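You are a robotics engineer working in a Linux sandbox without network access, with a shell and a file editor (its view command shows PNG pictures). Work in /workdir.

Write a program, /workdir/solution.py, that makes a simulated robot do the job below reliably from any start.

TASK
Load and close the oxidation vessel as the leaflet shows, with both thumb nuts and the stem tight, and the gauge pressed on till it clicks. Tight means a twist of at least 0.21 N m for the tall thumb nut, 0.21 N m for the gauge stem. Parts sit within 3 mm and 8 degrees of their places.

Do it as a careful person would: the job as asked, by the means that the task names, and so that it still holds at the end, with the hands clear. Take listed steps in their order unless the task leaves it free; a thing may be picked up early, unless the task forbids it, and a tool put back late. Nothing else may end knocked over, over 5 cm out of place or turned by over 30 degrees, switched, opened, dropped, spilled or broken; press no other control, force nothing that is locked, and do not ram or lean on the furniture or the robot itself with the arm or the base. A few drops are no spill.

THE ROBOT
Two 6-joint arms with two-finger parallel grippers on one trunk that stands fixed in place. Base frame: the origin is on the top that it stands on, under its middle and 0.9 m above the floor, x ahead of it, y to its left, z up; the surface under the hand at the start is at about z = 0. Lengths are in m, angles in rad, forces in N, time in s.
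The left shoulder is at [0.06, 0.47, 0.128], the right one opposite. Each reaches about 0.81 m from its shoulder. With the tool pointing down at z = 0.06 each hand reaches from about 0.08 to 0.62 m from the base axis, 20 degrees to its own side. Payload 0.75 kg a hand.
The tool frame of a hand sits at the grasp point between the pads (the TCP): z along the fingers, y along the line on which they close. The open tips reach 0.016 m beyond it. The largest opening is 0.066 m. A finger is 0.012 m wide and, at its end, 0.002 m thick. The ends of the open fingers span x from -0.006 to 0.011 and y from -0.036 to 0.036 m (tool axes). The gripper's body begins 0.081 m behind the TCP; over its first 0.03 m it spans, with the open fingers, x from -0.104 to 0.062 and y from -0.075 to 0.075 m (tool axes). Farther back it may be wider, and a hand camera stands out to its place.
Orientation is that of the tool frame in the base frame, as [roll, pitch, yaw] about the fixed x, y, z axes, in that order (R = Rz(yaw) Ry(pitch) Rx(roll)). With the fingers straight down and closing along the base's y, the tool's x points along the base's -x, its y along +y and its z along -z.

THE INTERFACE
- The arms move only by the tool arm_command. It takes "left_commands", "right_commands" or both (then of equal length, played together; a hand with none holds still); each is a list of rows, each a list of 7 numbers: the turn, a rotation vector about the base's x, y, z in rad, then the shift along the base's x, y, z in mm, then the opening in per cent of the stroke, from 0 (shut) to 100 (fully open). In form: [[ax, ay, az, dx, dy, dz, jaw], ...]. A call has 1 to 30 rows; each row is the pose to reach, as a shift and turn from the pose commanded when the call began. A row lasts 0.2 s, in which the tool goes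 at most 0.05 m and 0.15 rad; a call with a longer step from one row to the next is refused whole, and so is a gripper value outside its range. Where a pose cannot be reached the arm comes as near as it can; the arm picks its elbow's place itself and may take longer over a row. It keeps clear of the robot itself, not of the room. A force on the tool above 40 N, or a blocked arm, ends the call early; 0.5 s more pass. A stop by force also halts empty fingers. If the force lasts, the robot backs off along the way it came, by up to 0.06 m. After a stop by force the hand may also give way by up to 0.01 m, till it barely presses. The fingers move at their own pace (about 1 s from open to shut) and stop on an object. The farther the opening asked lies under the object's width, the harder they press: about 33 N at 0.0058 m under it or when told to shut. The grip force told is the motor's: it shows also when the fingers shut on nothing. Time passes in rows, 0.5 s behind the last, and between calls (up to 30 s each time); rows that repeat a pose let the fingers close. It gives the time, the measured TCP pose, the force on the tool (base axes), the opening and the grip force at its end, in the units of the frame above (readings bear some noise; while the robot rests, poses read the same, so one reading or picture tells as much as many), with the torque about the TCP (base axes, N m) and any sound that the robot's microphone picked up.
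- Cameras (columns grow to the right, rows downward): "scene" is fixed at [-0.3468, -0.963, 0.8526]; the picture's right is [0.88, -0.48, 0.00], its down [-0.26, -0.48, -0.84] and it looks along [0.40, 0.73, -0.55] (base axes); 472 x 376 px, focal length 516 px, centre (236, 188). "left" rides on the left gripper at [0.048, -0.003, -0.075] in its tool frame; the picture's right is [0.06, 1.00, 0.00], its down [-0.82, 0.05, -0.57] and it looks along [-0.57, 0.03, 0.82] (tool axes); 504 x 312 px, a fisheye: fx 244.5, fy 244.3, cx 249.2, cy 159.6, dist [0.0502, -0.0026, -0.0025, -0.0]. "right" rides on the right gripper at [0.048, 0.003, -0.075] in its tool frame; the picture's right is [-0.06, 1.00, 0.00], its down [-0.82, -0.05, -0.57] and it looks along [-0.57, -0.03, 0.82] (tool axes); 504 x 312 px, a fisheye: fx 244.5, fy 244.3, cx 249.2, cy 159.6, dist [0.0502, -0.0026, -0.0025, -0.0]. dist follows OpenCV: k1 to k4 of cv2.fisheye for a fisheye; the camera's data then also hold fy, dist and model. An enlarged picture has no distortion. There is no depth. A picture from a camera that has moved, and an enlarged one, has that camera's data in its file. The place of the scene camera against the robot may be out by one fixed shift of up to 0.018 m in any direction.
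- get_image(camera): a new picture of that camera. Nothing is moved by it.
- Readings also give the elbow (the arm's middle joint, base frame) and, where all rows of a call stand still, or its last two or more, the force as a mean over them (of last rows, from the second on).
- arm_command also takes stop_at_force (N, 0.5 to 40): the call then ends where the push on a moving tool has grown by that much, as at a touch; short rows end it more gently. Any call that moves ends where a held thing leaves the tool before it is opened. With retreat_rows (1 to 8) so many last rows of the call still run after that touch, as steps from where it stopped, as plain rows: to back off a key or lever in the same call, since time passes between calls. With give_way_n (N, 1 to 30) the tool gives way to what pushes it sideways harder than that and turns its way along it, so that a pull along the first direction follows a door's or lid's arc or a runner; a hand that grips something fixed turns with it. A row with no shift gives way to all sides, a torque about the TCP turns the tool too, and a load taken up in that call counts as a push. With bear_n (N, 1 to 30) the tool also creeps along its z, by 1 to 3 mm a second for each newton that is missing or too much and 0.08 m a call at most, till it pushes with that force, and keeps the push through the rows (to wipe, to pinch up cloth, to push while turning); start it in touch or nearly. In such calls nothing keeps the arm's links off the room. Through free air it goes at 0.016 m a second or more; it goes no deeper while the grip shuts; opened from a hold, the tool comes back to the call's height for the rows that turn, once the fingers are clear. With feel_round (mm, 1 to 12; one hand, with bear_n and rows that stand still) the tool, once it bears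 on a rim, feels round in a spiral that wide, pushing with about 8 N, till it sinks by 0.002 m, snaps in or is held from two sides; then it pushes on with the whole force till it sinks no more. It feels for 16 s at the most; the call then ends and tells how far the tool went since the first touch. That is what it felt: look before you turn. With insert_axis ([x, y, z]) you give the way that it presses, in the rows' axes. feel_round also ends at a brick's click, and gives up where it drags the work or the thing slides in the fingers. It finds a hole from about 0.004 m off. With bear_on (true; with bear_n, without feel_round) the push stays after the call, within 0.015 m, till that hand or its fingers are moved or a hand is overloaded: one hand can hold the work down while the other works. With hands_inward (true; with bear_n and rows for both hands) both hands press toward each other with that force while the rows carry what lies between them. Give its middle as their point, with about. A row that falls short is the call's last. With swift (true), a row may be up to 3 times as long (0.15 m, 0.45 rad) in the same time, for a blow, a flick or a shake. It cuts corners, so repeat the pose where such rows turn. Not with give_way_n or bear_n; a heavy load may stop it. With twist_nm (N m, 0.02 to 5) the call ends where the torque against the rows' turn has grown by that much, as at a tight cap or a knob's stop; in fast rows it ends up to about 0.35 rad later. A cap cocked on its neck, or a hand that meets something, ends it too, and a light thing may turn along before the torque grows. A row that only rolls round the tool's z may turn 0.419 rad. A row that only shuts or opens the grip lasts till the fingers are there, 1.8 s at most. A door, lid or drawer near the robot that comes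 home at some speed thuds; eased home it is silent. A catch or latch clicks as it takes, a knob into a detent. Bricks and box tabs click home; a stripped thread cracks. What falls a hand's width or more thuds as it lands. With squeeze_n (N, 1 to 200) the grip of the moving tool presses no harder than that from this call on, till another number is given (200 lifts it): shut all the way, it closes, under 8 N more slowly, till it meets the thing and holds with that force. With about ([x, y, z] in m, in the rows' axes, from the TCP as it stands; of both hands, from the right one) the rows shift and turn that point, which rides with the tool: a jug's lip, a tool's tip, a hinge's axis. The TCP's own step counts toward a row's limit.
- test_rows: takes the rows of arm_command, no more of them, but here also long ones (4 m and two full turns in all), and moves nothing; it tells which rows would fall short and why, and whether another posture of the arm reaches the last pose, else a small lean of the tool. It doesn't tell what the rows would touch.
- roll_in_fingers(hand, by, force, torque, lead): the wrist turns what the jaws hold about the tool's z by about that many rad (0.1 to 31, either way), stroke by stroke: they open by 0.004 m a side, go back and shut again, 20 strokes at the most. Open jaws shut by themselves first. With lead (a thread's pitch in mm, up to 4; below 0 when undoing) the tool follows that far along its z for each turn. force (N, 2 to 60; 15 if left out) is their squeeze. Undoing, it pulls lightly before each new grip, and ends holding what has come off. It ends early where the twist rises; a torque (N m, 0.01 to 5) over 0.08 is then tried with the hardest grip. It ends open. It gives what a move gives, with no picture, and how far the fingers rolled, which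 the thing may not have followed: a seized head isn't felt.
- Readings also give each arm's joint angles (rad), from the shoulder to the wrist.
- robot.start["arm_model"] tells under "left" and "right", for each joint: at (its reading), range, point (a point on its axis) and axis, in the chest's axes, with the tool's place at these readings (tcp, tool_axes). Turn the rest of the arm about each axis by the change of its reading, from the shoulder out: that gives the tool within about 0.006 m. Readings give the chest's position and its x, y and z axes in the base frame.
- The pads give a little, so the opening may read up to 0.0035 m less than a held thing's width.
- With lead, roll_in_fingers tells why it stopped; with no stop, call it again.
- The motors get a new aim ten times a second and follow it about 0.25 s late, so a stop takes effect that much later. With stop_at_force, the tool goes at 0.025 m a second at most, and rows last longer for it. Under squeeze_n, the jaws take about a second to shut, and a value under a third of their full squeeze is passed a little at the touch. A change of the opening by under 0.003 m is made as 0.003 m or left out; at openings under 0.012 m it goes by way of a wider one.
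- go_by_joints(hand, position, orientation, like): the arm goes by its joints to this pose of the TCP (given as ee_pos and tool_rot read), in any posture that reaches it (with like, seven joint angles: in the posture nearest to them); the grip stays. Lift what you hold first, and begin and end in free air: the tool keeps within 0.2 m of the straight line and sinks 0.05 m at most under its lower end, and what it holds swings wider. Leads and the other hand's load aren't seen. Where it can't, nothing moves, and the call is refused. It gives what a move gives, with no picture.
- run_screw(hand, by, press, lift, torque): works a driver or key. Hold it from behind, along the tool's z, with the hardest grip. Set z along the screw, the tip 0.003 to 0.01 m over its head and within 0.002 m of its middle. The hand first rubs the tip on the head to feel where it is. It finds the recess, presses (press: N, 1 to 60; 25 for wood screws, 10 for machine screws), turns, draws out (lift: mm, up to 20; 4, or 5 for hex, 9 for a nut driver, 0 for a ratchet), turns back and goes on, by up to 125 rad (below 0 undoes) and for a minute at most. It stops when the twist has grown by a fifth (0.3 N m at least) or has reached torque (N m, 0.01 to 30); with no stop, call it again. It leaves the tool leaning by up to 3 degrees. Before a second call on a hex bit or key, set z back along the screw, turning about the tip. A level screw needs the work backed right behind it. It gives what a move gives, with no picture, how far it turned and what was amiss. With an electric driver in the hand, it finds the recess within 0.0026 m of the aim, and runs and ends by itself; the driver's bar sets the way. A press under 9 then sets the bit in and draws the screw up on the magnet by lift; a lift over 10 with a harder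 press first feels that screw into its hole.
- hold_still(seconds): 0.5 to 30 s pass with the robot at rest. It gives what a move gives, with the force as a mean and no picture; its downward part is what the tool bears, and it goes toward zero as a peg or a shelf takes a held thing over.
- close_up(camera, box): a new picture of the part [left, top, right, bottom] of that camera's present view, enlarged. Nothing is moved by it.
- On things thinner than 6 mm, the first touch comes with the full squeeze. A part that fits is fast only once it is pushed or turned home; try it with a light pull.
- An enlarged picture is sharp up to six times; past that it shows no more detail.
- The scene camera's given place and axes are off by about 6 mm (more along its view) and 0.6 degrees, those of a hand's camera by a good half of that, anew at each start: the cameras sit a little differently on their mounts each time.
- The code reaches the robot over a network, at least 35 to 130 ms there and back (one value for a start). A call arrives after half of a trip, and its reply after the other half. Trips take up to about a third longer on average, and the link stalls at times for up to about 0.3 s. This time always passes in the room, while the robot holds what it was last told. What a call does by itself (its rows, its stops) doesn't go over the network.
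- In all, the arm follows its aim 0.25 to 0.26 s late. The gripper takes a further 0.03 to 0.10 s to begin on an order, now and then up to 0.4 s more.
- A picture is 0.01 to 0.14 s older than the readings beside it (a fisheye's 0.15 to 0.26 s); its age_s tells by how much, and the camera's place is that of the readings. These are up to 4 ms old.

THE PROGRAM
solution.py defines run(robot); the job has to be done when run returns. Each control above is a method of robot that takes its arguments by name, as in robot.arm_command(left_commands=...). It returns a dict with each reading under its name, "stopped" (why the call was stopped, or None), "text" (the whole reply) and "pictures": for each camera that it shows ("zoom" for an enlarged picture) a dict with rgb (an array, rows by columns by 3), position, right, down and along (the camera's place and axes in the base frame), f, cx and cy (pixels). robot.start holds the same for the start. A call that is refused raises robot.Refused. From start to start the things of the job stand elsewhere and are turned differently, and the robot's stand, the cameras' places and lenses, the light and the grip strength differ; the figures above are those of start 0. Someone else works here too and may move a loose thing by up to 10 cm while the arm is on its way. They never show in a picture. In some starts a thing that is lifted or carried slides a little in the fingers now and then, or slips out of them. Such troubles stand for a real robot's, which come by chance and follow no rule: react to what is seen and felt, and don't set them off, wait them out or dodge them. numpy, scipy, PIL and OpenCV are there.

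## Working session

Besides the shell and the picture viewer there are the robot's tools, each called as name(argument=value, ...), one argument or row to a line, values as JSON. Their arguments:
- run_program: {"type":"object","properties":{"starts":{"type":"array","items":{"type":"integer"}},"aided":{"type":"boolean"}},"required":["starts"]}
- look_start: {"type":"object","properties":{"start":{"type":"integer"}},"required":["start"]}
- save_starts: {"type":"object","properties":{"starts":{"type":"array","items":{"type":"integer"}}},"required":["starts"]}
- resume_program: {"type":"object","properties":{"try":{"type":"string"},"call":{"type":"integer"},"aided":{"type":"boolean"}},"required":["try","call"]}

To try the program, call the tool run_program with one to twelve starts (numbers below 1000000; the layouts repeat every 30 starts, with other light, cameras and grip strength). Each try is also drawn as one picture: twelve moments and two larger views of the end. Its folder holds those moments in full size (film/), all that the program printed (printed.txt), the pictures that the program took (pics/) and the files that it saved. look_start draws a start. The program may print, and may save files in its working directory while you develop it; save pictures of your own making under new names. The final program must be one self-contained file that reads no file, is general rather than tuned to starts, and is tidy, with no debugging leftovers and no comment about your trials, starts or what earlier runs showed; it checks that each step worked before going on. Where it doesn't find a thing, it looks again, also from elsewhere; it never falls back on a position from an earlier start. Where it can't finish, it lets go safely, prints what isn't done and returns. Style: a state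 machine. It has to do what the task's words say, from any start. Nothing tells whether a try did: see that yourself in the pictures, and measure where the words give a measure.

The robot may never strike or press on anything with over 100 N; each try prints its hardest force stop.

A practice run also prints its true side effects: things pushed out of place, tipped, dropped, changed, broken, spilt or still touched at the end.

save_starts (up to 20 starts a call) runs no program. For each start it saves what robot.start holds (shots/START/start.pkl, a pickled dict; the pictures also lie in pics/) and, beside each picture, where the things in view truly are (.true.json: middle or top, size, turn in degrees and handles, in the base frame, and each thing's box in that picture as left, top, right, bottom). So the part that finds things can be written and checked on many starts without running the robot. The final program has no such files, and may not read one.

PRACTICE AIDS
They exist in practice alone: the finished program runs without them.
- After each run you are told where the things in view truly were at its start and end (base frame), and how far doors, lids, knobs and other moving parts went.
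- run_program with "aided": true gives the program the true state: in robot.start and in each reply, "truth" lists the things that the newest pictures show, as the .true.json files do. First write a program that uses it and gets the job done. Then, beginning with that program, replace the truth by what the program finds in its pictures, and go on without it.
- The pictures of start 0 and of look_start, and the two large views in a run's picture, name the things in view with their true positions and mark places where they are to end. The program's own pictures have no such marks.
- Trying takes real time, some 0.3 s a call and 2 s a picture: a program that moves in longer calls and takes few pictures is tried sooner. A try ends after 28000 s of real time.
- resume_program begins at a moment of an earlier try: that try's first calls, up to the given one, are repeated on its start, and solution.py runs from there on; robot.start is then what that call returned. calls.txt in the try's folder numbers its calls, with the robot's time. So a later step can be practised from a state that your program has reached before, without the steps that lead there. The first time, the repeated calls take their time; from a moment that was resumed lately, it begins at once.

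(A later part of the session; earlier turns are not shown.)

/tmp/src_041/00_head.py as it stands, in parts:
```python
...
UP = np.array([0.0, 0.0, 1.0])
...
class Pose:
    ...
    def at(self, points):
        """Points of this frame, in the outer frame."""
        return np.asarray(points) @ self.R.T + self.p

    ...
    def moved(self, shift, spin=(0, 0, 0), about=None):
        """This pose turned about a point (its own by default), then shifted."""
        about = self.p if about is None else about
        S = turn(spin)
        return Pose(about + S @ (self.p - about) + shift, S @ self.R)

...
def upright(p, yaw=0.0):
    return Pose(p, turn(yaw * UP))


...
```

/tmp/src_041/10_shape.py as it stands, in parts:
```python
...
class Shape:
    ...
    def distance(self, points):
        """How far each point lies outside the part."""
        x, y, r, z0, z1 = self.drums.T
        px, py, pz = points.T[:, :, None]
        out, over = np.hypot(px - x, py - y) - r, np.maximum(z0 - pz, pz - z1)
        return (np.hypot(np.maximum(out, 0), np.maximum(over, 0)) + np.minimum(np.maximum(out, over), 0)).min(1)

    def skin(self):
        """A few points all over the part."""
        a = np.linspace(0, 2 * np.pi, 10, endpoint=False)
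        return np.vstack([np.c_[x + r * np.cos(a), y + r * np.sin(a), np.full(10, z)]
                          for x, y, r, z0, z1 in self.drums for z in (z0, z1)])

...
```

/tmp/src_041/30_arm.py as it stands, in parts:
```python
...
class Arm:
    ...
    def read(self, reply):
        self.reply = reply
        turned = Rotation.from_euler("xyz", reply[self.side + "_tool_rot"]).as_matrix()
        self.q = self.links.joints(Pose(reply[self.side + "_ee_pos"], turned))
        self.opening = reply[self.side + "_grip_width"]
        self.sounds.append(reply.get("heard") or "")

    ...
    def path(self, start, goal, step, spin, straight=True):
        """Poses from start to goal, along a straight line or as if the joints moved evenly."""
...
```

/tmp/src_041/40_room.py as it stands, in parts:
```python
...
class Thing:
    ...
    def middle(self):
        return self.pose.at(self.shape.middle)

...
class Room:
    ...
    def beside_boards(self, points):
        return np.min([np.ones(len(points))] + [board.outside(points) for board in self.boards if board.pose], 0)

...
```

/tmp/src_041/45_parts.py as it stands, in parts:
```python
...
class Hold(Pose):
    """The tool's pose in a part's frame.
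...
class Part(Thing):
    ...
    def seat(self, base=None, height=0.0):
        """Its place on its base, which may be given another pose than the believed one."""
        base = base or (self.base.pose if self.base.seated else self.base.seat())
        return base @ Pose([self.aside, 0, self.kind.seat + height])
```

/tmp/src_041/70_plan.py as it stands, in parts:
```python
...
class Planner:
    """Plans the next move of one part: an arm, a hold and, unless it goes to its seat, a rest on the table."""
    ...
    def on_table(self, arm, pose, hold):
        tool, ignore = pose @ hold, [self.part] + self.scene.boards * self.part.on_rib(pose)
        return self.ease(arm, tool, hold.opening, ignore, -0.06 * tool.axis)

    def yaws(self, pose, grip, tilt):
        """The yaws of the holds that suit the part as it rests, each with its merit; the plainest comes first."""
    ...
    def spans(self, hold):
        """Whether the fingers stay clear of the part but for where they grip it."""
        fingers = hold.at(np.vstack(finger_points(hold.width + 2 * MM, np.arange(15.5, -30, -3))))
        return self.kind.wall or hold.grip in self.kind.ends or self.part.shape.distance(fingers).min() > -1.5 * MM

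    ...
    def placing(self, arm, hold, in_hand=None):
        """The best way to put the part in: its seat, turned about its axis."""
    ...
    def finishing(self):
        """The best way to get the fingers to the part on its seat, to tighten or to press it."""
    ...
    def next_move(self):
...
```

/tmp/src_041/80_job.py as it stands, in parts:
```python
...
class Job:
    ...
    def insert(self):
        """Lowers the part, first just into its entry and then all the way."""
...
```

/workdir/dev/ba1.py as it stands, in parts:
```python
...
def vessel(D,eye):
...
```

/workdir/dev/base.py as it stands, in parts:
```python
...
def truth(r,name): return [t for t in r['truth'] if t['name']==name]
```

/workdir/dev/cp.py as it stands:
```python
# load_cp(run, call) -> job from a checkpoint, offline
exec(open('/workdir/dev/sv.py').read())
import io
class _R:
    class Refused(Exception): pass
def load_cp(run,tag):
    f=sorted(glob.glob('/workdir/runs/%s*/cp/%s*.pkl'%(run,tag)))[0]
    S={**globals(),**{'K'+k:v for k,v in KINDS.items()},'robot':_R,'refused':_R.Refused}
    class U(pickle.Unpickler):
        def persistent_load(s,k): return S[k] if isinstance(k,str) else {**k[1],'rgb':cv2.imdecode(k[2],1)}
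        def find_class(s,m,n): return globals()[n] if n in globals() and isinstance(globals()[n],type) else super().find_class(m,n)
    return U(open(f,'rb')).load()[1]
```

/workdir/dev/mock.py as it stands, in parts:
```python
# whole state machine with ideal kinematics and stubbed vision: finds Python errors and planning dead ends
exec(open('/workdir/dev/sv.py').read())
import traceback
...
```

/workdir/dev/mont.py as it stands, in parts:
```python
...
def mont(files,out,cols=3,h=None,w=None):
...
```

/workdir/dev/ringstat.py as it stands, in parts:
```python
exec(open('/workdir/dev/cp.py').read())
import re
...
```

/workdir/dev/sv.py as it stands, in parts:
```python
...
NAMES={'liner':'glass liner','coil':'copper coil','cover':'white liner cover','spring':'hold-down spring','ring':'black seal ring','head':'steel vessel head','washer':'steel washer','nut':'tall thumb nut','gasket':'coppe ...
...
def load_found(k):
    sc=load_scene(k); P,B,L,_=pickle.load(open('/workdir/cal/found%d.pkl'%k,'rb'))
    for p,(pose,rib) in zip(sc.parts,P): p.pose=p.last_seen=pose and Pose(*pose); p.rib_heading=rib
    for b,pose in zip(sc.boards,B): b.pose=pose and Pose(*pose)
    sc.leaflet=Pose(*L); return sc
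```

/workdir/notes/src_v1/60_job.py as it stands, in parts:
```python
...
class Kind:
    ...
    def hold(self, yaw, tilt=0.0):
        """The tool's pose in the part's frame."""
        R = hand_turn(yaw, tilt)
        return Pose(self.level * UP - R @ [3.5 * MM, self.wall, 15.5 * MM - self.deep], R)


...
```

```bash
cd /workdir && export OMP_NUM_THREADS=1 OPENBLAS_NUM_THREADS=1 && cat > /tmp/a1.py <<'EOF'
exec(open('/workdir/dev/cp.py').read())
job=load_cp('041_start113','0191_plan')
sc=job.scene; part=job.part
print(part.name,part.pose.p,np.degrees(part.pose.yaw),np.degrees(part.pose.lean),'vessel',sc.vessel.pose.p,np.degrees(sc.vessel.pose.yaw))
for p in sc.parts: print(p.name,p.seated,p.pose and p.middle.round(3))
for b in sc.boards: print(b.name,b.pose and (b.pose.p,np.degrees(b.pose.yaw)))
pl=Planner(sc,part,job.arm)
pose=part.pose
for arm in sc.arms:
  for tilt in np.radians([0,-15,15,-30,-45,20,-20,40,-40]):
    out=[]
    for yaw,m in pl.yaws(pose,part.kind.grips[0],tilt):
        h=Hold(part.kind,part.kind.grips[0],yaw,tilt)
        out.append('%5.0f:%6.3f %d %5.2f'%(np.degrees(yaw),pl.on_table(arm,pose,h),pl.spans(h),pl.placing(arm,h).score))
    print(arm.side,'%4.0f'%np.degrees(tilt),' | '.join(out))
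print([ (round(w,2),s.round(3)) for w,s in pl.spots])
EOF
python3 /tmp/a1.py; ls runs/041_start113/pics | tail -40 | head -20; ls shots/23 shots/23/pics; cat shots/23/pics/*scene*.true.json | head -c 1500
```

```text
head [0.3925 0.0002 0.0007] -131.64362043345682 0.17039483315898565 vessel [0.3396 0.0672 0.    ] 89.51877915426459
liner True [0.34  0.067 0.062]
coil True [0.34  0.067 0.06 ]
cover True [0.34  0.067 0.109]
spring True [0.34  0.067 0.117]
ring True [0.34  0.067 0.089]
head False [0.392 0.    0.026]
washer False [0.245 0.267 0.017]
washer False [0.245 0.217 0.017]
nut False [0.126 0.085 0.011]
nut False [0.247 0.081 0.011]
gasket False [ 0.172 -0.093  0.02 ]
stem False [ 0.447 -0.146  0.013]
gauge False [ 0.369 -0.198  0.018]
rib board (array([0.2441, 0.2772, 0.    ]), np.float64(-89.56392069825147))
peg board (array([ 0.1678, -0.0814,  0.    ]), np.float64(-68.93744007354181))
left    0    90:-1.000 1  0.85 |   116:-1.000 1  0.85 |    64:-1.000 1  0.85 |   270:-1.000 1  0.85 |   296:-1.000 1  0.85 |   244:-1.000 1  0.85
left  -15    90:-0.022 1  0.84 |   116:-0.009 1  0.84 |    64:-0.019 1  0.84 |   270:-1.000 1  0.84 |   296:-1.000 1  0.84 |   244:-1.000 1  0.84
left   15    90:-1.000 1  0.84 |   116:-1.000 1  0.84 |    64:-1.000 1  0.67 |   270:-0.007 1  0.84 |   296:-0.006 1  0.84 |   244:-1.000 1  0.67
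left  -30    90:-0.027 1  0.83 |   116:-0.017 1  0.83 |    64:-0.025 1  0.77 |   270:-1.000 1  0.83 |   296:-1.000 1  0.83 |   244:-1.000 1  0.77
left  -45    90:-1.000 1  0.85 |   116:-0.024 1  0.85 |    64:-1.000 1  0.61 |   270:-1.000 1  0.85 |   296:-1.000 1  0.85 |   244:-1.000 1  0.61
left   20    90:-1.000 1  0.84 |   116:-1.000 1  0.84 |    64:-1.000 1  0.72 |   270:-0.010 1  0.84 |   296:-0.012 1  0.84 |   244:-0.010 1  0.72
left  -20    90:-0.027 1  0.84 |   116:-0.010 1  0.84 |    64:-0.020 1  0.84 |   270:-1.000 1  0.84 |   296:-1.000 1  0.84 |   244:-1.000 1  0.84
left   40    90:-1.000 1  0.85 |   116:-1.000 1  0.85 |    64:-1.000 1  0.64 |   270:-0.021 1  0.85 |   296:-0.023 1  0.85 |   244:-0.019 1  0.64
left  -40    90:-0.035 1  0.84 |   116:-0.025 1  0.84 |    64:-0.027 1  0.65 |   270:-1.000 1  0.84 |   296:-1.000 1  0.84 |   244:-1.000 1  0.65
right    0    90:-1.000 1 -1.00 |   116:-1.000 1 -1.00 |    64:-1.000 1 -1.00 |   270:-1.000 1 -1.00 |   296:-1.000 1 -1.00 |   244:-1.000 1 -1.00
right  -15    90:-1.000 1 -1.00 |   116:-0.009 1 -1.00 |    64:-1.000 1 -1.00 |   270: 0.499 1 -1.00 |   296:-1.000 1 -1.00 |   244: 0.230 1 -1.00
right   15    90: 0.347 1 -1.00 |   116:-1.000 1 -1.00 |    64: 0.709 1 -1.00 |   270:-1.000 1 -1.00 |   296:-0.006 1 -1.00 |   244:-1.000 1 -1.00
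right  -30    90:-1.000 1 -1.00 |   116:-0.017 1  0.69 |    64:-1.000 1 -1.00 |   270: 0.526 1 -1.00 |   296:-1.000 1  0.69 |   244: 0.804 1 -1.00
right  -45    90:-1.000 1  0.54 |   116:-0.024 1  0.80 |    64:-1.000 1 -1.00 |   270: 0.466 1  0.54 |   296:-1.000 1  0.80 |   244: 0.809 1 -1.00
right   20    90: 0.514 1 -1.00 |   116:-1.000 1  0.43 |    64: 0.778 1 -1.00 |   270:-1.000 1 -1.00 |   296:-0.012 1  0.43 |   244:-1.000 1 -1.00
right  -20    90:-1.000 1 -1.00 |   116:-0.010 1  0.34 |    64:-1.000 1 -1.00 |   270: 0.518 1 -1.00 |   296:-1.000 1  0.34 |   244: 0.497 1 -1.00
right   40    90: 0.483 1  0.48 |   116:-1.000 1  0.83 |    64: 0.203 1 -1.00 |   270:-1.000 1  0.48 |   296:-0.023 1  0.83 |   244:-1.000 1 -1.00
right  -40    90:-1.000 1  0.43 |   116:-0.025 1  0.81 |    64:-1.000 1 -1.00 |   270: 0.492 1  0.43 |   296:-1.000 1  0.81 |   244: 0.814 1 -1.00
[(np.float64(0.87), array([0.39 , 0.242, 0.   ])), (np.float64(0.86), array([0.39 , 0.292, 0.   ])), (np.float64(0.85), array([0.44 , 0.292, 0.   ])), (np.float64(0.84), array([0.49 , 0.317, 0.   ])), (np.float64(0.83), array([0.39 , 0.342, 0.   ])), (np.float64(0.83), array([0.44 , 0.342, 0.   ])), (np.float64(0.82), array([0.49 , 0.367, 0.   ])), (np.float64(0.81), array([0.39 , 0.392, 0.   ])), (np.float64(0.8), array([0.44 , 0.392, 0.   ]))]
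218_zoom.json
218_zoom.png
223_zoom.json
223_zoom.png
225_zoom.json
225_zoom.png
227_zoom.json
227_zoom.png
229_zoom.json
229_zoom.png
231_zoom.json
231_zoom.png
234_zoom.json
234_zoom.png
236_zoom.json
236_zoom.png
238_zoom.json
238_zoom.png
240_zoom.json
240_zoom.png
shots/23:
pics
start.pkl

shots/23/pics:
000_left.json
000_left.png
000_left.true.json
000_right.json
000_right.png
000_right.true.json
000_scene.json
000_scene.png
000_scene.true.json
{"time_s": 0.0, "things": [{"name": "glass liner", "centre": [0.412, 0.205, 0.042], "size": [0.046, 0.046, 0.084], "yaw": -156.0, "tilt": 0, "foot_top_z": [0.0, 0.084], "box": [232, 122, 248, 151]}, {"name": "copper coil", "centre": [0.104, 0.327, 0.037], "size": [0.038, 0.038, 0.074], "yaw": 171.0, "tilt": 0, "foot_top_z": [0.0, 0.074], "box": [121, 132, 137, 157]}, {"name": "white liner cover", "centre": [0.291, 0.464, 0.009], "size": [0.046, 0.046, 0.017], "yaw": 61.0, "tilt": 0, "foot_top_z": [0.0, 0.017], "box": [164, 95, 178, 107]}, {"name": "hold-down spring", "centre": [0.498, 0.273, 0.008], "size": [0.023, 0.022, 0.016], "yaw": -47.0, "tilt": 0, "foot_top_z": [0.0, 0.016], "box": [251, 115, 258, 123]}, {"name": "black seal ring", "centre": [0.245, 0.34, 0.018], "size": [0.059, 0.059, 0.004], "yaw": -90.0, "tilt": 0, "foot_top_z": [0.016, 0.02], "box": [162, 122, 182, 137]}, {"name": "steel vessel head", "centre": [0.393, 0.004, 0.025], "size": [0.148, 0.062, 0.05], "yaw": -131.0, "tilt": 0, "foot_top_z": [0.0, 0.05], "box": [254, 175, 276, 219]}, {"name": "steel washer", "centre": [0.245, 0.27, 0.017], "size": [0.02, 0.019, 0.002], "yaw": -90.0, "tilt": 0, "foot_top_z": [0.016, 0.018]}, {"name": "steel washer", "centre": [0.245, 0.22, 0.017], "size": [0.02, 0.019, 0.002], "yaw": -90.0, "tilt": 0, "foot_top_z": [0.016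, 0.018]}, {"name": "copper gasket", "centre": [0.173, -0.091, 0.017], "size": [0.024, 0.023, 0.002], "yaw": -69.0, "tilt": 0, "foot_top_z": [0.016, 0.01
```

```bash
cd /workdir && export OMP_NUM_THREADS=1 OPENBLAS_NUM_THREADS=1 && cat > dev/fuzz.py <<'EOF'
# planner only: parts displaced at random as the co-worker might.  fuzz.py first step trials [names]
exec(open('/workdir/dev/sv.py').read())
first,step,trials=map(int,sys.argv[1:4]); names=sys.argv[4].split(',') if len(sys.argv)>4 else None
GAP=float(os.environ.get('GAP',0.008))
stats=collections.Counter()
for k in range(first,30,step):
    rng=np.random.default_rng(k+int(os.environ.get('SEED',0))*100)
    sc=load_found(k); sc.vessel.pose=upright(sc.vessel.pose.p,np.pi/2); sc.seen=sc.vessel.pose
    sc.parts[5].pose=upright(sc.parts[5].pose.p,np.radians(sc.truth[NAMES['head']][0]['yaw']))
    t0=time.time()
    for part in sc.parts:
        home=part.pose
        if home is None: print(k,part.name,'not found'); 
        for t in range(trials if home and (not names or part.name in names) else 0):
            if t and part.kind.flat: break
            pose=home
            for _ in range(200 if t else 0):
                a=rng.uniform(0,7); pose=home.moved(rng.uniform(.04,.1)*np.array([np.cos(a),np.sin(a),0]),UP*rng.uniform(-.7,.7),home.at(part.shape.middle))
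                sk=pose.at(part.shape.skin())
                if sc.distance(sk,[part]).min()>GAP and sc.distance(sk*[1,1,0]+.085*UP,[part]).min()>GAP and sc.beside_boards(sk).min()>GAP: break
            else: pose=home
            part.pose,part.rests,part.failures=pose,0,[]; steps=[]; busy=sc.arms[0]
            for n in range(5):
                m=Planner(sc,part,busy).next_move()
                steps.append('%s %.2f t%.0f%s'%(m.arm.side[0],m.score,np.degrees(m.hold.tilt),'R' if m.rest else '') if m.score>0 else 'NONE')
                if m.score<=0 or not m.rest: break
                part.pose=m.rest; part.rests+=1; busy=m.arm
            ok=m.score>0 and not m.rest
            stats[part.name,'ok' if ok else 'BAD']+=1; stats[part.name,'moves']+=len(steps)
            if not ok or os.environ.get('ALL') or m.score<.2:
                print('BAD' if not ok else 'ok ',k,part.name,'t%d'%t,pose.at(part.shape.middle).round(3),'yaw %.0f'%np.degrees(pose.yaw),'vessel',sc.vessel.pose.p[:2].round(2),steps,flush=True)
                if not ok: pickle.dump((k,sc.parts.index(part),pose.p,pose.R),open('/tmp/fz_%d_%s_%d.pkl'%(k,part.name,t),'wb'))
        part.seated=True; part.pose=part.seat()
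        if part.name in('ring','gauge') or part.kind.thread:
            if Planner(sc,part,sc.arms[0]).finishing().score<=0: print('BAD finishing',k,part.name)
print(sorted(stats.items()))
EOF
cp -r src /tmp/src_041b; (time python3 dev/fuzz.py 0 2 8 head > /tmp/fz0.txt) 2>&1 | grep real & (python3 dev/fuzz.py 1 2 8 head > /tmp/fz1.txt); wait; cat /tmp/fz0.txt /tmp/fz1.txt
```

```text
real	0m12.260s
10 liner not found
BAD 22 head t3 [ 0.371 -0.128  0.024] yaw 107 vessel [0.25 0.07] ['NONE']
BAD 22 head t5 [ 0.335 -0.141  0.024] yaw 111 vessel [0.25 0.07] ['NONE']
ok  22 head t7 [ 0.25  -0.154  0.024] yaw 112 vessel [0.25 0.07] ['l 0.20 t-45']
[(('head', 'BAD'), 2), (('head', 'moves'), 122), (('head', 'ok'), 118)]
BAD 23 head t6 [0.431 0.013 0.025] yaw -105 vessel [0.34 0.07] ['NONE']
BAD 29 head t4 [ 0.46  -0.225  0.025] yaw -89 vessel [0.34 0.07] ['r 0.55 t0R', 'r 0.62 t0R', 'r 0.62 t0R', 'r 0.62 t0R', 'r 0.62 t0R']
BAD 29 head t5 [ 0.421 -0.324  0.025] yaw -116 vessel [0.34 0.07] ['r 0.55 t0R', 'r 0.62 t0R', 'r 0.62 t0R', 'r 0.62 t0R', 'r 0.62 t0R']
BAD 29 head t6 [ 0.343 -0.293  0.025] yaw -144 vessel [0.34 0.07] ['r 0.55 t0R', 'r 0.62 t0R', 'r 0.62 t0R', 'r 0.62 t0R', 'r 0.62 t0R']
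BAD 29 head t7 [ 0.434 -0.22   0.025] yaw -88 vessel [0.34 0.07] ['r 0.55 t0R', 'r 0.62 t0R', 'r 0.62 t0R', 'r 0.62 t0R', 'r 0.62 t0R']
[(('head', 'BAD'), 5), (('head', 'moves'), 151), (('head', 'ok'), 115)]
```

```bash
cd /workdir && export OMP_NUM_THREADS=1 OPENBLAS_NUM_THREADS=1 && (time python3 dev/fuzz.py 0 2 8 > /tmp/fz0.txt) 2>&1 | grep real & (cd /workdir; OMP_NUM_THREADS=1 OPENBLAS_NUM_THREADS=1 python3 dev/fuzz.py 1 2 8 > /tmp/fz1.txt); wait; cat /tmp/fz0.txt /tmp/fz1.txt | cut -c1-600
```

```text
Still running in the background as job /tmp/bash_jobs.1000/09b4415977c0 (pid 13240).
```

```bash
cat /tmp/fz0.txt /tmp/fz1.txt | cut -c1-300; ps aux | grep fuzz | head -3
```

```text
agent    13466  0.0  0.0   4320  2652 ?        S    19:31   0:00 grep fuzz
```

```bash
cd /workdir && cat runs/041_start110/printed.txt; cat dev/lg; grep -n "get round\|not in the hand\|not on its" runs/041_start110/log.txt | head -20
```

```text
lift: the spring is not in the hand
check: the ring is not home
reach: the fingers do not get round the nut
reach: the fingers do not get round the nut
reach: the fingers do not get round the nut
lift: the nut is not in the hand
check: the nut is not on its seat
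The vessel is loaded and closed.
#!/bin/bash
# lg RUN_START from to [grep -v pattern]
d=$(ls -d /workdir/runs/$1* | tail -1)
awk -v a=${2:-0} -v b=${3:-99999} '{n=substr($1,2)+0; if($0 !~ /^\[/ || (n>=a && n<=b)) print}' $d/log.txt | grep -v -E "joints allow|of its own|stops so far|${4:-   approach}" | sed -e 's/  */ /g' -e 's/\[ /[/g' -e 's/np.float64//g'| cut -c1-${W:-240}
258:[173 334] TROUBLE lift the spring is not in the hand [([0.065, 0.168, 0.008], 0, 0.0, 178.0)]
635:[398 757] TROUBLE reach the fingers do not get round the nut [([0.246, -0.082, 0.012], 77, -0.006, -68.0), ([0.138, -0.027, 0.02], 0, 0.0, -32.0)]
664:[417 782] TROUBLE reach the fingers do not get round the nut [([0.246, -0.082, 0.012], 77, -0.006, -68.0), ([0.138, -0.027, 0.02], 0, 0.0, -32.0)]
684:[432 803] TROUBLE reach the fingers do not get round the nut [([0.246, -0.082, 0.012], 77, -0.006, -68.0), ([0.138, -0.027, 0.02], 0, 0.0, -32.0)]
716:[452 836] TROUBLE lift the nut is not in the hand [([0.246, -0.082, 0.012], 77, -0.006, -68.0), ([0.139, -0.024, 0.02], 0, 0.0, -29.0)]
732:[494 898] TROUBLE check the nut is not on its seat [([0.246, -0.082, 0.012], 77, -0.006, -68.0), ([0.139, -0.024, 0.02], 0, 0.0, -29.0)]
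```

```bash
cd /workdir && W=210 dev/lg 041_start110 370 530 "   approach|stroke" | head -120
```

```text
[370 709] f251_NUT q 0.57 n 433 p [142.8 -325. 13.8] d [0.2 0. -0.3] lean 90.0
[370 709] f252_NUT q 0.57 n 433 p [142.8 -325. 13.8] d [0.2 0. -0.3] lean 90.0
[370 709] grasp depth [0.04 -1.38 0.65]
[370 709] TRUTH reach nut [([0.246, -0.082, 0.012], 77, -0.006, -68.0), ([0.16, -0.327, 0.014], 90, 0.0, 169.0)]
[370 709] STATE lift nut right
[371 710] closed 0.0266 33.2
[373 711] f253_NUT q 0.74 n 354 p [142.9 -323.9 55.1] d [-0.6 0.1 0.1] lean 89.5
[373 711] held 0.0266 [3.68 -0.04 11.4 ] [0.2 -0.35 0.22]
[373 711] STATE set_down nut right
[376 721] f254_NUT q 0.57 n 354 p [141.7 -33.2 23.2] d [-0. 0. 0.1] lean 1.2
[376 721] f255_NUT q 0.57 n 354 p [141.7 -33.2 23.2] d [-0. 0. 0.1] lean 1.2
[376 721] setting [0.14 -0.03 0.02] 1.2389
[378 724] f256_NUT q 0.59 n 354 p [139.7 -31.3 14.3] d [-0. 0. -0.] lean 0.3
[378 724] f257_NUT q 0.59 n 354 p [139.7 -31.3 14.3] d [-0. 0. -0.] lean 0.3
[378 724] setting [0.14 -0.03 0.01] 0.2946
[379 726] set [0.14 -0.03 0. ] 1.1598
[382 730] STATE plan nut right
[383 736] PLAN 0.72 left (27.8, 34, 4) tilt 0 [-1.41 0.77 1.09 0.02 1.26 -2.2 ] None
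[383 736] STATE reach nut left
[386 744] f258_NUT q 0.51 n 252 p [139.9 -27.9 -2.8] d [-0.3 0.6 -2.8] lean 0.3
[386 744] f259_NUT q 0.51 n 252 p [139.9 -27.9 -2.9] d [-0.3 0.6 -2.9] lean 0.4
[388 747] f260_NUT q 0.42 n 453 p [139.6 -28.3 -1.7] d [-0.2 -0.4 1.1] lean 0.4
[388 747] f261_NUT q 0.43 n 453 p [139.6 -28.3 -1.6] d [-0.3 -0.4 1.2] lean 0.5
[388 747] grasp miss [2.52 -0.34 11.87] 0.0161
[390 750] f262_NUT q 0.43 n 450 p [140.1 -28. -1.6] d [0.5 0.3 0.1] lean 0.4
[390 750] f263_NUT q 0.43 n 450 p [140.1 -28. -1.6] d [0.5 0.3 0.1] lean 0.4
[390 750] grasp miss [2.61 0.33 13.08] 0.0161
[392 753] f264_NUT q 0.43 n 451 p [139.8 -28. -1.8] d [-0.3 0. -0.1] lean 0.4
[392 753] f265_NUT q 0.43 n 451 p [139.7 -28. -1.7] d [-0.3 0. -0.1] lean 0.4
[392 753] grasp miss [2.3 0.49 13.9 ] 0.0161
[394 754] f266_NUT q 0.43 n 495 p [140.1 -27.9 -2.4] d [0.3 0.2 -0.6] lean 0.4
[394 754] f267_NUT q 0.43 n 495 p [140.1 -27.9 -2.5] d [0.3 0.2 -0.7] lean 0.4
[394 754] grasp depth [-0.77 0.3 4.47]
[396 756] f268_NUT q 0.46 n 502 p [139.8 -28.1 -1.9] d [-0.3 -0.3 0.5] lean 0.4
[396 756] f269_NUT q 0.45 n 503 p [139.8 -28.2 -1.9] d [-0.3 -0.3 0.5] lean 0.4
[396 756] grasp depth [0.39 -0.77 -3.53]
[398 757] f270_NUT q 0.44 n 484 p [139.8 -27.9 -1.5] d [-0. 0.2 0.4] lean 0.4
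[398 757] f271_NUT q 0.44 n 486 p [139.8 -27.9 -1.4] d [-0. 0.2 0.5] lean 0.4
[398 757] grasp depth [5.52 1. -4.53]
[398 757] TROUBLE reach the fingers do not get round the nut [([0.246, -0.082, 0.012], 77, -0.006, -68.0), ([0.138, -0.027, 0.02], 0, 0.0, -32.0)]
[398 757] STATE recover nut left
[401 761] STATE plan nut left
[401 761] PLAN 0.77 left (27.8, 34, 4) tilt 0 [-1.41 0.77 1.11 0.02 1.24 -1.68] None
[401 761] STATE reach nut left
[404 766] f272_NUT q 0.39 n 253 p [141.1 -28.5 -4.6] d [1.4 -0.5 -3.1] lean 0.6
[404 766] f273_NUT q 0.41 n 254 p [141. -28.7 -4.4] d [1.5 -0.6 -4.4] lean 1.0
[407 772] f274_NUT q 0.45 n 464 p [140. -28.5 -1.5] d [-1.3 -0.1 3.1] lean 0.3
[407 772] f275_NUT q 0.45 n 464 p [140. -28.5 -1.4] d [-1.3 -0.1 3.1] lean 0.3
[407 772] grasp miss [3.23 0.37 10.57] 0.0161
[409 775] f276_NUT q 0.44 n 449 p [140.1 -28.3 -1.4] d [0.1 0.2 0.1] lean 0.3
[409 775] f277_NUT q 0.44 n 449 p [140.1 -28.3 -1.4] d [0.1 0.2 0.1] lean 0.3
[409 775] grasp miss [1.97 -0.9 13.27] 0.0161
[411 778] f278_NUT q 0.45 n 448 p [140. -28.3 -1.5] d [-0.1 0. -0.1] lean 0.3
[411 778] f279_NUT q 0.45 n 448 p [140. -28.3 -1.5] d [-0.1 0. -0.1] lean 0.3
[411 778] grasp miss [2.34 -0.2 13.3 ] 0.0161
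[413 780] f280_NUT q 0.43 n 491 p [139.8 -28.4 -1.8] d [-0.2 -0.2 -0.3] lean 0.3
[413 780] f281_NUT q 0.43 n 491 p [139.8 -28.4 -1.8] d [-0.2 -0.2 -0.3] lean 0.3
[413 780] grasp depth [-0.02 0.73 4.25]
[415 781] f282_NUT q 0.43 n 491 p [140.4 -28.4 -1.5] d [0.6 0.1 0.3] lean 0.3
[415 781] f283_NUT q 0.43 n 491 p [140.4 -28.4 -1.5] d [0.6 0.1 0.2] lean 0.3
[415 781] grasp depth [0.36 -0.32 -2.9 ]
[417 782] f284_NUT q 0.41 n 486 p [140.1 -28.5 -1.4] d [-0.3 -0.1 0.1] lean 0.2
[417 782] f285_NUT q 0.41 n 486 p [140.1 -28.5 -1.4] d [-0.3 -0.1 0.1] lean 0.3
[417 782] grasp depth [4.53 -0.44 -4.03]
[417 782] TROUBLE reach the fingers do not get round the nut [([0.246, -0.082, 0.012], 77, -0.006, -68.0), ([0.138, -0.027, 0.02], 0, 0.0, -32.0)]
[417 782] STATE recover nut left
[420 786] STATE plan nut left
[420 786] PLAN 0.77 left (27.8, 34, 4) tilt 0 [-1.41 0.76 1.1 0.01 1.25 1.2 ] None
[420 786] STATE reach nut left
[424 795] f286_NUT q 0.42 n 249 p [137.9 -30. -4.3] d [-2.4 -1.7 -2.9] lean 0.4
[424 795] f287_NUT q 0.42 n 250 p [137.9 -29.9 -4.5] d [-2.5 -1.7 -3.1] lean 0.8
[426 799] f288_NUT q 0.40 n 455 p [138.2 -29.5 -2.7] d [0.3 0.5 1.6] lean 0.3
[426 799] f289_NUT q 0.40 n 456 p [138.2 -29.5 -2.7] d [0.4 0.5 1.7] lean 0.3
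[426 799] grasp miss [1.12 -0.18 11.14] 0.0161
[428 800] f290_NUT q 0.41 n 494 p [138.5 -29.8 -2.2] d [0.2 -0.2 0.5] lean 0.3
[428 800] f291_NUT q 0.41 n 494 p [138.5 -29.8 -2.2] d [0.2 -0.2 0.5] lean 0.4
[428 800] grasp depth [0.59 0.09 3.62]
[430 802] f292_NUT q 0.44 n 489 p [138.4 -29.7 -2.2] d [-0. 0.1 0. ] lean 0.3
[430 802] f293_NUT q 0.44 n 489 p [138.4 -29.7 -2.2] d [-0.1 0.1 -0. ] lean 0.3
[430 802] grasp depth [1.24 -0.76 -3.19]
[432 803] f294_NUT q 0.42 n 489 p [138.3 -29.6 -2.1] d [-0.1 0.1 0.1] lean 0.3
[432 803] f295_NUT q 0.42 n 489 p [138.3 -29.6 -2.1] d [-0.1 0.1 0.1] lean 0.3
[432 803] grasp depth [2.25 1.7 -4.27]
[432 803] TROUBLE reach the fingers do not get round the nut [([0.246, -0.082, 0.012], 77, -0.006, -68.0), ([0.138, -0.027, 0.02], 0, 0.0, -32.0)]
[432 803] STATE recover nut left
[435 807] STATE plan nut left
[435 807] PLAN 0.77 left (27.8, 34, 4) tilt 0 [-1.42 0.76 1.08 0.02 1.26 -1.16] None
[435 807] STATE reach nut left
[438 815] f296_NUT q 0.43 n 248 p [141.2 -28.8 -4.2] d [3. 0.8 -2.1] lean 0.2
[438 815] f297_NUT q 0.44 n 248 p [141. -28.9 -4. ] d [3. 0.7 -4. ] lean 0.7
[441 821] f298_NUT q 0.46 n 454 p [140.1 -28.8 -1.8] d [-1.1 0.1 2.3] lean 0.2
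[441 821] f299_NUT q 0.46 n 454 p [140.1 -28.8 -1.8] d [-1.1 0.1 2.4] lean 0.2
[441 821] grasp miss [3.24 -1.32 10.2 ] 0.0161
[443 824] f300_NUT q 0.46 n 446 p [140.2 -28.9 -1.7] d [0.1 -0.1 0.1] lean 0.2
[443 824] f301_NUT q 0.46 n 446 p [140.2 -28.9 -1.7] d [0.1 -0.1 0.2] lean 0.2
[443 824] grasp miss [2.81 -0.42 12.76] 0.0161
[446 830] f302_NUT q 0.45 n 449 p [140.2 -29. -1.6] d [0. -0.1 0.1] lean 0.2
[446 830] f303_NUT q 0.45 n 449 p [140.2 -29. -1.6] d [-0. -0.1 0.1] lean 0.2
[446 830] grasp miss [2.52 0.58 13.52] 0.0161
[448 832] f304_NUT q 0.42 n 490 p [140.6 -29. -2.3] d [0.4 -0. -0.8] lean 0.4
[448 832] f305_NUT q 0.42 n 490 p [140.5 -29.1 -2.4] d [0.4 -0.1 -0.8] lean 0.5
[448 832] grasp depth [-0.62 0.64 4.11]
[450 833] f306_NUT q 0.43 n 489 p [140.4 -29. -2.3] d [-0.1 -0. 0. ] lean 0.3
[450 833] f307_NUT q 0.43 n 489 p [140.4 -29. -2.3] d [-0.1 -0. 0. ] lean 0.4
[450 833] grasp depth [0.86 1.17 -1.69]
[450 833] TRUTH reach nut [([0.246, -0.082, 0.012], 77, -0.006, -68.0), ([0.138, -0.027, 0.02], 0, 0.0, -32.0)]
[450 833] STATE lift nut left
[451 834] closed 0.0262 33.1
[452 836] STOP arm_command stopped in row 4 (left hand): the held thing left the tool; the commanded pose is now the measured one
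[452 836] NOTE arm_command stopped in row 4 (left hand) the held thing left the tool; the commanded pose is now the measured one
[452 836] TROUBLE lift the nut is not in the hand [([0.246, -0.082, 0.012], 77, -0.006, -68.0), ([0.139, -0.024, 0.02], 0, 0.0, -29.0)]
[452 836] STATE recover nut left
[455 840] STATE find nut left
[457 842] candidates []
[459 844] candidates []
[462 852] candidates []
[464 854] candidates []
[467 861] candidates []
[492 895] candidates [(0.02)]
[492 895] TRUTH find nut [([0.246, -0.082, 0.012], 77, -0.006, -68.0), ([0.139, -0.024, 0.02], 0, 0.0, -29.0)]
```

```bash
cd /workdir && W=210 dev/lg 041_start110 452 560 "   approach|stroke" | head -50; cat dev/pics.py; grep -n "close_up" runs/041_start110/calls.txt | awk -F: '$1>450 && $1<510' | head -30 | cut -c1-150
```

```text
[452 836] STOP arm_command stopped in row 4 (left hand): the held thing left the tool; the commanded pose is now the measured one
[452 836] NOTE arm_command stopped in row 4 (left hand) the held thing left the tool; the commanded pose is now the measured one
[452 836] TROUBLE lift the nut is not in the hand [([0.246, -0.082, 0.012], 77, -0.006, -68.0), ([0.139, -0.024, 0.02], 0, 0.0, -29.0)]
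[452 836] STATE recover nut left
[455 840] STATE find nut left
[457 842] candidates []
[459 844] candidates []
[462 852] candidates []
[464 854] candidates []
[467 861] candidates []
[492 895] candidates [(0.02)]
[492 895] TRUTH find nut [([0.246, -0.082, 0.012], 77, -0.006, -68.0), ([0.139, -0.024, 0.02], 0, 0.0, -29.0)]
[492 895] STATE revisit nut right
[493 898] STATE check nut right
[494 898] f308_mix q 0.59 n 668 p [342.9 -33.7 0.6] d [1.6 -1.3 0.6] lean 0.2
[494 898] f309_NUT q 0.19 n 252 p [344.7 30.7 100.1] d [1.7 2.3 -2.2] lean 1.4
[494 898] f310_NUT q 0.24 n 294 p [344.7 30.7 98.5] d [1.6 2.5 -3.9] lean 1.8
[494 898] inspect nut 0.1924 False [2.04 -1.47 -2.2 ] 1.15
[494 898] TROUBLE check the nut is not on its seat [([0.246, -0.082, 0.012], 77, -0.006, -68.0), ([0.139, -0.024, 0.02], 0, 0.0, -29.0)]
[494 898] STATE recover nut right
[494 898] STATE find nut right
[496 901] candidates []
[498 903] candidates []
[500 905] candidates []
[502 907] candidates [(0.5)]
[502 907] located nut 0.5 [0.14 -0.02 0.02] 0.0
[502 907] TRUTH find nut [([0.246, -0.082, 0.012], 77, -0.006, -68.0), ([0.139, -0.024, 0.02], 0, 0.0, -29.0)]
[502 907] STATE examine nut right
[504 910] f311_NUT q 0.49 n 188 p [141.4 -25.1 -0.8] d [1. -0.5 2.5] lean 0.0
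[504 910] f312_NUT q 0.50 n 188 p [141.6 -25.3 -0.6] d [1.1 -0.6 -0.6] lean 0.6
[504 910] TRUTH examine nut [([0.246, -0.082, 0.012], 77, -0.006, -68.0), ([0.139, -0.024, 0.02], 0, 0.0, -29.0)]
[504 910] STATE plan nut right
[505 915] PLAN 0.72 left (27.8, 34, 4) tilt 0 [-1.41 0.77 1.11 0.02 1.25 0.69] None
[505 915] STATE reach nut left
[508 922] f313_NUT q 0.41 n 252 p [139.4 -27. -3.6] d [-2. -2.1 -2.7] lean 0.5
[508 922] f314_NUT q 0.42 n 253 p [139.4 -26.9 -3.8] d [-2.1 -2.1 -3.8] lean 0.9
[510 926] f315_NUT q 0.42 n 453 p [139.7 -27.1 -3.3] d [0.4 -0.1 0.3] lean 0.6
[510 926] f316_NUT q 0.42 n 454 p [139.6 -27. -3.2] d [0.4 -0.1 0.3] lean 0.7
[510 926] grasp miss [1.1 0.12 13.36] 0.0161
[512 927] f317_NUT q 0.43 n 499 p [139.8 -26.6 -1.5] d [0.1 0.7 1.8] lean 0.2
[512 927] f318_NUT q 0.43 n 499 p [139.8 -26.6 -1.5] d [0.1 0.7 1.8] lean 0.2
[512 927] grasp depth [0.41 0.34 1.98]
[514 928] f319_NUT q 0.44 n 492 p [139.8 -26.7 -1.6] d [0. -0.1 -0.1] lean 0.2
[514 928] f320_NUT q 0.44 n 493 p [139.8 -26.7 -1.6] d [0. -0.1 -0.1] lean 0.2
[514 928] grasp depth [1.26 1.02 -3.09]
[516 930] f321_NUT q 0.44 n 491 p [139.8 -26.8 -1.4] d [-0. -0.1 0.3] lean 0.2
[516 930] f322_NUT q 0.44 n 491 p [139.8 -26.8 -1.4] d [-0. -0.1 0.3] lean 0.2
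[516 930] grasp depth [1.44 1.13 -3.56]
[516 930] TRUTH reach nut [([0.246, -0.082, 0.012], 77, -0.006, -68.0), ([0.139, -0.024, 0.02], 0, 0.0, -29.0)]
[516 930] STATE lift nut left
# pics.py RUN cols width calls... : montage of the program's zoom pictures (from the saved fits)
import sys,glob,cv2,re,pickle
sys.path.insert(0,'/workdir/dev'); from mont import mont
R=sorted(glob.glob('/workdir/runs/%s*'%sys.argv[1]))[-1]; ims=[]; L=open(R+'/log.txt').read()
for n in sys.argv[4:]:
    m=re.search(r'\[%s \d+\] +(f\d+_\w+)'%n,L)
    im=cv2.imdecode(pickle.load(open(R+'/fits/%s.pkl'%m[1],'rb'))['png'],1)[:,:,::-1].copy(); cv2.putText(im,n,(5,25),0,.9,(0,0,255),2); ims.append(im)
mont(ims,'/workdir/view/m.png',int(sys.argv[2]),w=int(sys.argv[3]))
457:457 842.5 s close_up
459:459 844.2 s close_up
462:462 852.3 s close_up
464:464 854.5 s close_up
467:467 861.3 s close_up
469:469 863.5 s close_up
471:471 865.8 s close_up
473:473 868.6 s close_up
475:475 871.5 s close_up
477:477 873.6 s close_up
479:479 876.4 s close_up
482:482 884.2 s close_up
484:484 886.3 s close_up
486:486 888.3 s close_up
488:488 890.8 s close_up
490:490 892.9 s close_up
492:492 894.9 s close_up
494:494 897.6 s close_up
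496:496 900.8 s close_up
498:498 902.9 s close_up
500:500 905.3 s close_up
502:502 907.5 s close_up
504:504 910.4 s close_up
508:508 922.4 s close_up
```

```bash
cd /workdir && ls runs/041_start110/pics | tr '\n' ' ' | head -c 1500; ls runs/041_start110/cp | grep "^04[5-9]\|^050"; cat exp/hooks.py | head -70
```

```text
000_left.json 000_left.png 000_right.json 000_right.png 000_scene.json 000_scene.png 004_zoom.json 004_zoom.png 006_zoom.json 006_zoom.png 009_zoom.json 009_zoom.png 011_zoom.json 011_zoom.png 013_zoom.json 013_zoom.png 016_zoom.json 016_zoom.png 020_zoom.json 020_zoom.png 022_zoom.json 022_zoom.png 024_zoom.json 024_zoom.png 027_zoom.json 027_zoom.png 029_zoom.json 029_zoom.png 031_zoom.json 031_zoom.png 034_zoom.json 034_zoom.png 037_zoom.json 037_zoom.png 039_zoom.json 039_zoom.png 042_zoom.json 042_zoom.png 044_zoom.json 044_zoom.png 047_zoom.json 047_zoom.png 051_zoom.json 051_zoom.png 054_zoom.json 054_zoom.png 056_zoom.json 056_zoom.png 059_zoom.json 059_zoom.png 063_zoom.json 063_zoom.png 066_zoom.json 066_zoom.png 070_zoom.json 070_zoom.png 073_zoom.json 073_zoom.png 075_zoom.json 075_zoom.png 077_zoom.json 077_zoom.png 079_zoom.json 079_zoom.png 083_zoom.json 083_zoom.png 086_zoom.json 086_zoom.png 091_zoom.json 091_zoom.png 093_zoom.json 093_zoom.png 097_zoom.json 097_zoom.png 103_zoom.json 103_zoom.png 105_zoom.json 105_zoom.png 107_zoom.json 107_zoom.png 110_zoom.json 110_zoom.png 112_zoom.json 112_zoom.png 116_zoom.json 116_zoom.png 121_zoom.json 121_zoom.png 125_zoom.json 125_zoom.png 127_zoom.json 127_zoom.png 130_zoom.json 130_zoom.png 132_zoom.json 132_zoom.png 136_zoom.json 136_zoom.png 138_zoom.json 138_zoom.png 140_zoom.json 140_zoom.png 142_zoom.json 142_zoom.png 147_zoom.json 147_zoom.png 151_zoom.json 151_zoom.png 154_zoom.json 154_zoom.png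 156_zoom.js0450_lift_nut.pkl
0452_recover_nut.pkl
0455_find_nut.pkl
0492_revisit_nut.pkl
0493_check_nut.pkl
0494_find_nut.pkl
0494_recover_nut.pkl
0502_examine_nut.pkl
0504_plan_nut.pkl
0505_reach_nut.pkl
import pickle,base64,time,os,io,traceback
np.set_printoptions(precision=2,suppress=True,linewidth=200)
DEV=dict(n=0,calls=0,log=open('log.txt','w'),robot=None,clock=0,job=None)
def log(*a): print('[%d %.0f]'%(DEV['calls'],DEV['clock']),*[round(x,4) if isinstance(x,float) else x for x in a],file=DEV['log'],flush=True)
class Spy:
    def __init__(s,robot): s.robot=robot; s.start=robot.start; s.Refused=robot.Refused; s.truth={}; s.latest={}; s.keys=set(robot.start); s.note(robot.start)
    def note(s,r):
        seen={}
        for t in r.get('truth',[]): seen.setdefault(t['name'],[]).append(t)
        s.truth.update(seen); s.latest=seen; DEV['clock']=r.get('clock',DEV['clock'])
    def __getattr__(s,name):
        def call(**k):
            try: r=getattr(s.robot,name)(**k)
            except s.Refused as e: DEV['calls']+=1; log('REFUSED',name,e); raise
            DEV['calls']+=1; s.note(r)
            if r.get('stopped'): log('STOP',name,r['stopped'])
            for key,val in r.items():
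                if key not in s.keys and 'mean force' not in key and 'joints allow' not in key and 'of its own' not in key and 'stops so far' not in key and key not in('fingers rolled','strokes','stopped','text','truth'): log('NOTE',name,key,val)
            return r
        return call
NAMES={'liner':'glass liner','coil':'copper coil','cover':'white liner cover','spring':'hold-down spring','ring':'black seal ring','head':'steel vessel head','washer':'steel washer','nut':'tall thumb nut','gasket':'copper gasket','stem':'gauge stem','gauge':'pressure gauge'}
def tz(name): return [(t['centre'],t['tilt'],t['foot_top_z'][0],t['yaw']) for t in DEV['robot'].latest.get(NAMES[name],[])]
def shape_name(shape): return next((k for k,v in globals().items() if v is shape),'mix')
_fit=fit
def fit(view,shape,guesses,stiffness,others=(),tries=4):
    f=_fit(view,shape,guesses,stiffness,others,tries)
    if tries>2:
        DEV['n']+=1; nm='f%03d_%s'%(DEV['n'],shape_name(shape)); os.makedirs('fits',exist_ok=True)
        g=min(guesses,key=lambda g:np.linalg.norm(turn_vector(f.pose.R@g.R.T)))
        log(' ',nm,'q %.2f n %d'%(f.quality,f.count),'p',np.round(f.pose.p*1000,1),'d',np.round((f.pose.at(shape.middle)-g.at(shape.middle))*1000,1),'lean %.1f'%np.degrees(f.pose.lean))
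        P=lambda p:(p.p,p.R)
        pickle.dump(dict(png=cv2.imencode('.jpg',view.rgb,[1,95])[1],f=view.f,centre=view.centre,free=np.packbits(view.free),camera=P(view.camera),shape=shape_name(shape),bodies=shape.bodies,guesses=[P(g) for g in guesses],stiffness=stiffness,others=[(o.bodies,P(p)) for o,p in others],pose=P(f.pose),quality=f.quality,truth=DEV['robot'].latest,state=DEV['job'].state.__name__),open('fits/%s.pkl'%nm,'wb'))
    return f
def shared(): return {**{k:v for k,v in globals().items() if isinstance(v,Shape) or isinstance(v,type) and v.__module__==Pose.__module__},**{'K'+k:v for k,v in KINDS.items()},'robot':DEV['robot'],'refused':DEV['robot'].Refused}
def dumps(job):
    ids={id(v):k for k,v in shared().items()}
    class P(pickle.Pickler):
        def persistent_id(s,o):
            if id(o) in ids: return ids[id(o)]
            if isinstance(o,dict) and 'rgb' in o: return ('pic',{k:v for k,v in o.items() if k!='rgb'},cv2.imencode('.jpg',o['rgb'],[1,93])[1])
    for a in job.arms: a.reply={k:v for k,v in a.reply.items() if k not in('pictures','truth')}
    b=io.BytesIO(); P(b).dump((DEV['calls'],job)); return b.getvalue()
def loads(blob):
    S=shared()
    class U(pickle.Unpickler):
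        def persistent_load(s,k): return S[k] if isinstance(k,str) else {**k[1],'rgb':cv2.imdecode(k[2],1)}
    return U(io.BytesIO(blob)).load()
_follow=Arm.follow
def follow(self,poses,*a,**k):
    q0=self.q; ok=_follow(self,poses,*a,**k); g=poses[-1]; e=turn_vector(self.pose.R@g.R.T)
    if np.linalg.norm(e)>.05: log('      big miss',self.side,((self.pose.p-g.p)*1000).round(1),np.degrees(e).round(1),'q0',q0.round(2),'q',self.q.round(2),'dq',((self.q-self.joints(g))*1000).round())
    return ok
Arm.follow=follow
def watch(name):
    state=getattr(Job,name)
    @functools.wraps(state)
    def watched(self):
        os.makedirs('cp',exist_ok=True); p=self.part; tag='%04d_%s_%s'%(DEV['calls'],name,p.name if p else '')
        if name not in('choose','release'): open('cp/%s.pkl'%tag,'wb').write(dumps(self))
        if name!='choose': log('STATE',name,p and p.name,self.arm and self.arm.side)
        if DEV.get('until') and DEV['until'](self,name): return None
        try: nxt=state(self)
        except Trouble as e: log('TROUBLE',name,e,p and tz(p.name)); raise
        if name=='plan': m=self.move; log('PLAN %.2f'%m.score,m.arm.side,m.hold.grip,'tilt %.0f'%np.degrees(m.hold.tilt),m.arm.joints(p.pose@m.hold),m.rest and (m.rest.p*1000,np.degrees(m.rest.lean).round()))
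        if name in('check','reach','find','examine','insert'): log('TRUTH',name,p.name,tz(p.name))
        return nxt
    setattr(Job,name,watched)
for _n in 'survey calibrate take_stock choose find examine plan reach lift set_down carry align insert screw tighten press release check revisit recover give_up clear_hands report'.split(): watch(_n)
def run(robot):
    r=DEV['robot']=Spy(robot)
```

```bash
cd /workdir && ls runs/041_start110/pics | grep png | awk -F_ '$1>=450 && $1<=504' | tr '\n' ' '; cat > dev/raw.py <<'EOF'
# raw.py RUN cols width calls... : montage of the program's pictures
import sys,glob,cv2
sys.path.insert(0,'/workdir/dev'); from mont import mont
R=sorted(glob.glob('/workdir/runs/%s*'%sys.argv[1]))[-1]; ims=[]
for n in sys.argv[4:]:
    for f in glob.glob(R+'/pics/%03d_*.png'%int(n)):
        im=cv2.imread(f)[:,:,::-1].copy(); cv2.putText(im,n,(5,25),0,.9,(0,0,255),2); ims.append(im)
mont(ims,'/workdir/view/m.png',int(sys.argv[2]),w=int(sys.argv[3])); print(len(ims))
EOF
cat dev/mont.py; python3 dev/raw.py 041_start110 4 380 457 459 462 464 467 486 488 490 496 498 500 502
```

```text
451_zoom.png 454_zoom.png 456_zoom.png 458_zoom.png 460_zoom.png 462_zoom.png 464_zoom.png 471_zoom.png 473_zoom.png 476_zoom.png 478_zoom.png 480_zoom.png 486_zoom.png 489_zoom.png 491_zoom.png 494_zoom.png 496_zoom.png 498_zoom.png import cv2,numpy as np,sys
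def mont(files,out,cols=3,h=None,w=None):
    ims=[cv2.imread(f) if isinstance(f,str) else f for f in files]
    if w: ims=[cv2.resize(i,(w,int(i.shape[0]*w/i.shape[1])),interpolation=cv2.INTER_AREA) for i in ims]
    rows=[]
    W=max(i.shape[1] for i in ims)
    for k in range(0,len(ims),cols):
        r=ims[k:k+cols]; H=max(i.shape[0] for i in r)
        row=np.zeros((H,W*cols,3),np.uint8)
        for j,i in enumerate(r): row[:i.shape[0],j*W:j*W+i.shape[1]]=i
        rows.append(row)
    cv2.imwrite(out,np.vstack(rows))
if __name__=='__main__':
    mont(sys.argv[3:],'/workdir/view/m.png',int(sys.argv[1]),w=int(sys.argv[2]) or None)
5
```

```bash
cd /workdir && cat > dev/raw.py <<'EOF'
# raw.py RUN cols width calls... : montage of the program's pictures
import sys,glob,cv2,os
sys.path.insert(0,'/workdir/dev'); from mont import mont
R=sorted(glob.glob('/workdir/runs/%s*'%sys.argv[1]))[-1]; ims=[]
C=[l.split()[0] for l in open(R+'/calls.txt') if 'close_up' in l]; F=sorted(glob.glob(R+'/pics/*_zoom.png'),key=lambda f:int(os.path.basename(f).split('_')[0]))
print(len(C),len(F)); M=dict(zip(C,F))
for n in sys.argv[4:]:
    im=cv2.imread(M[n]); cv2.putText(im,n,(5,25),0,.9,(0,0,255),2); ims.append(im)
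mont(ims,'/workdir/view/m.png',int(sys.argv[2]),w=int(sys.argv[3]))
EOF
python3 dev/raw.py 041_start110 4 380 457 459 462 464 467 486 488 490 496 498 500 502; cat /tmp/fz0.txt /tmp/fz1.txt | cut -c1-300
```

```text
289 289
```

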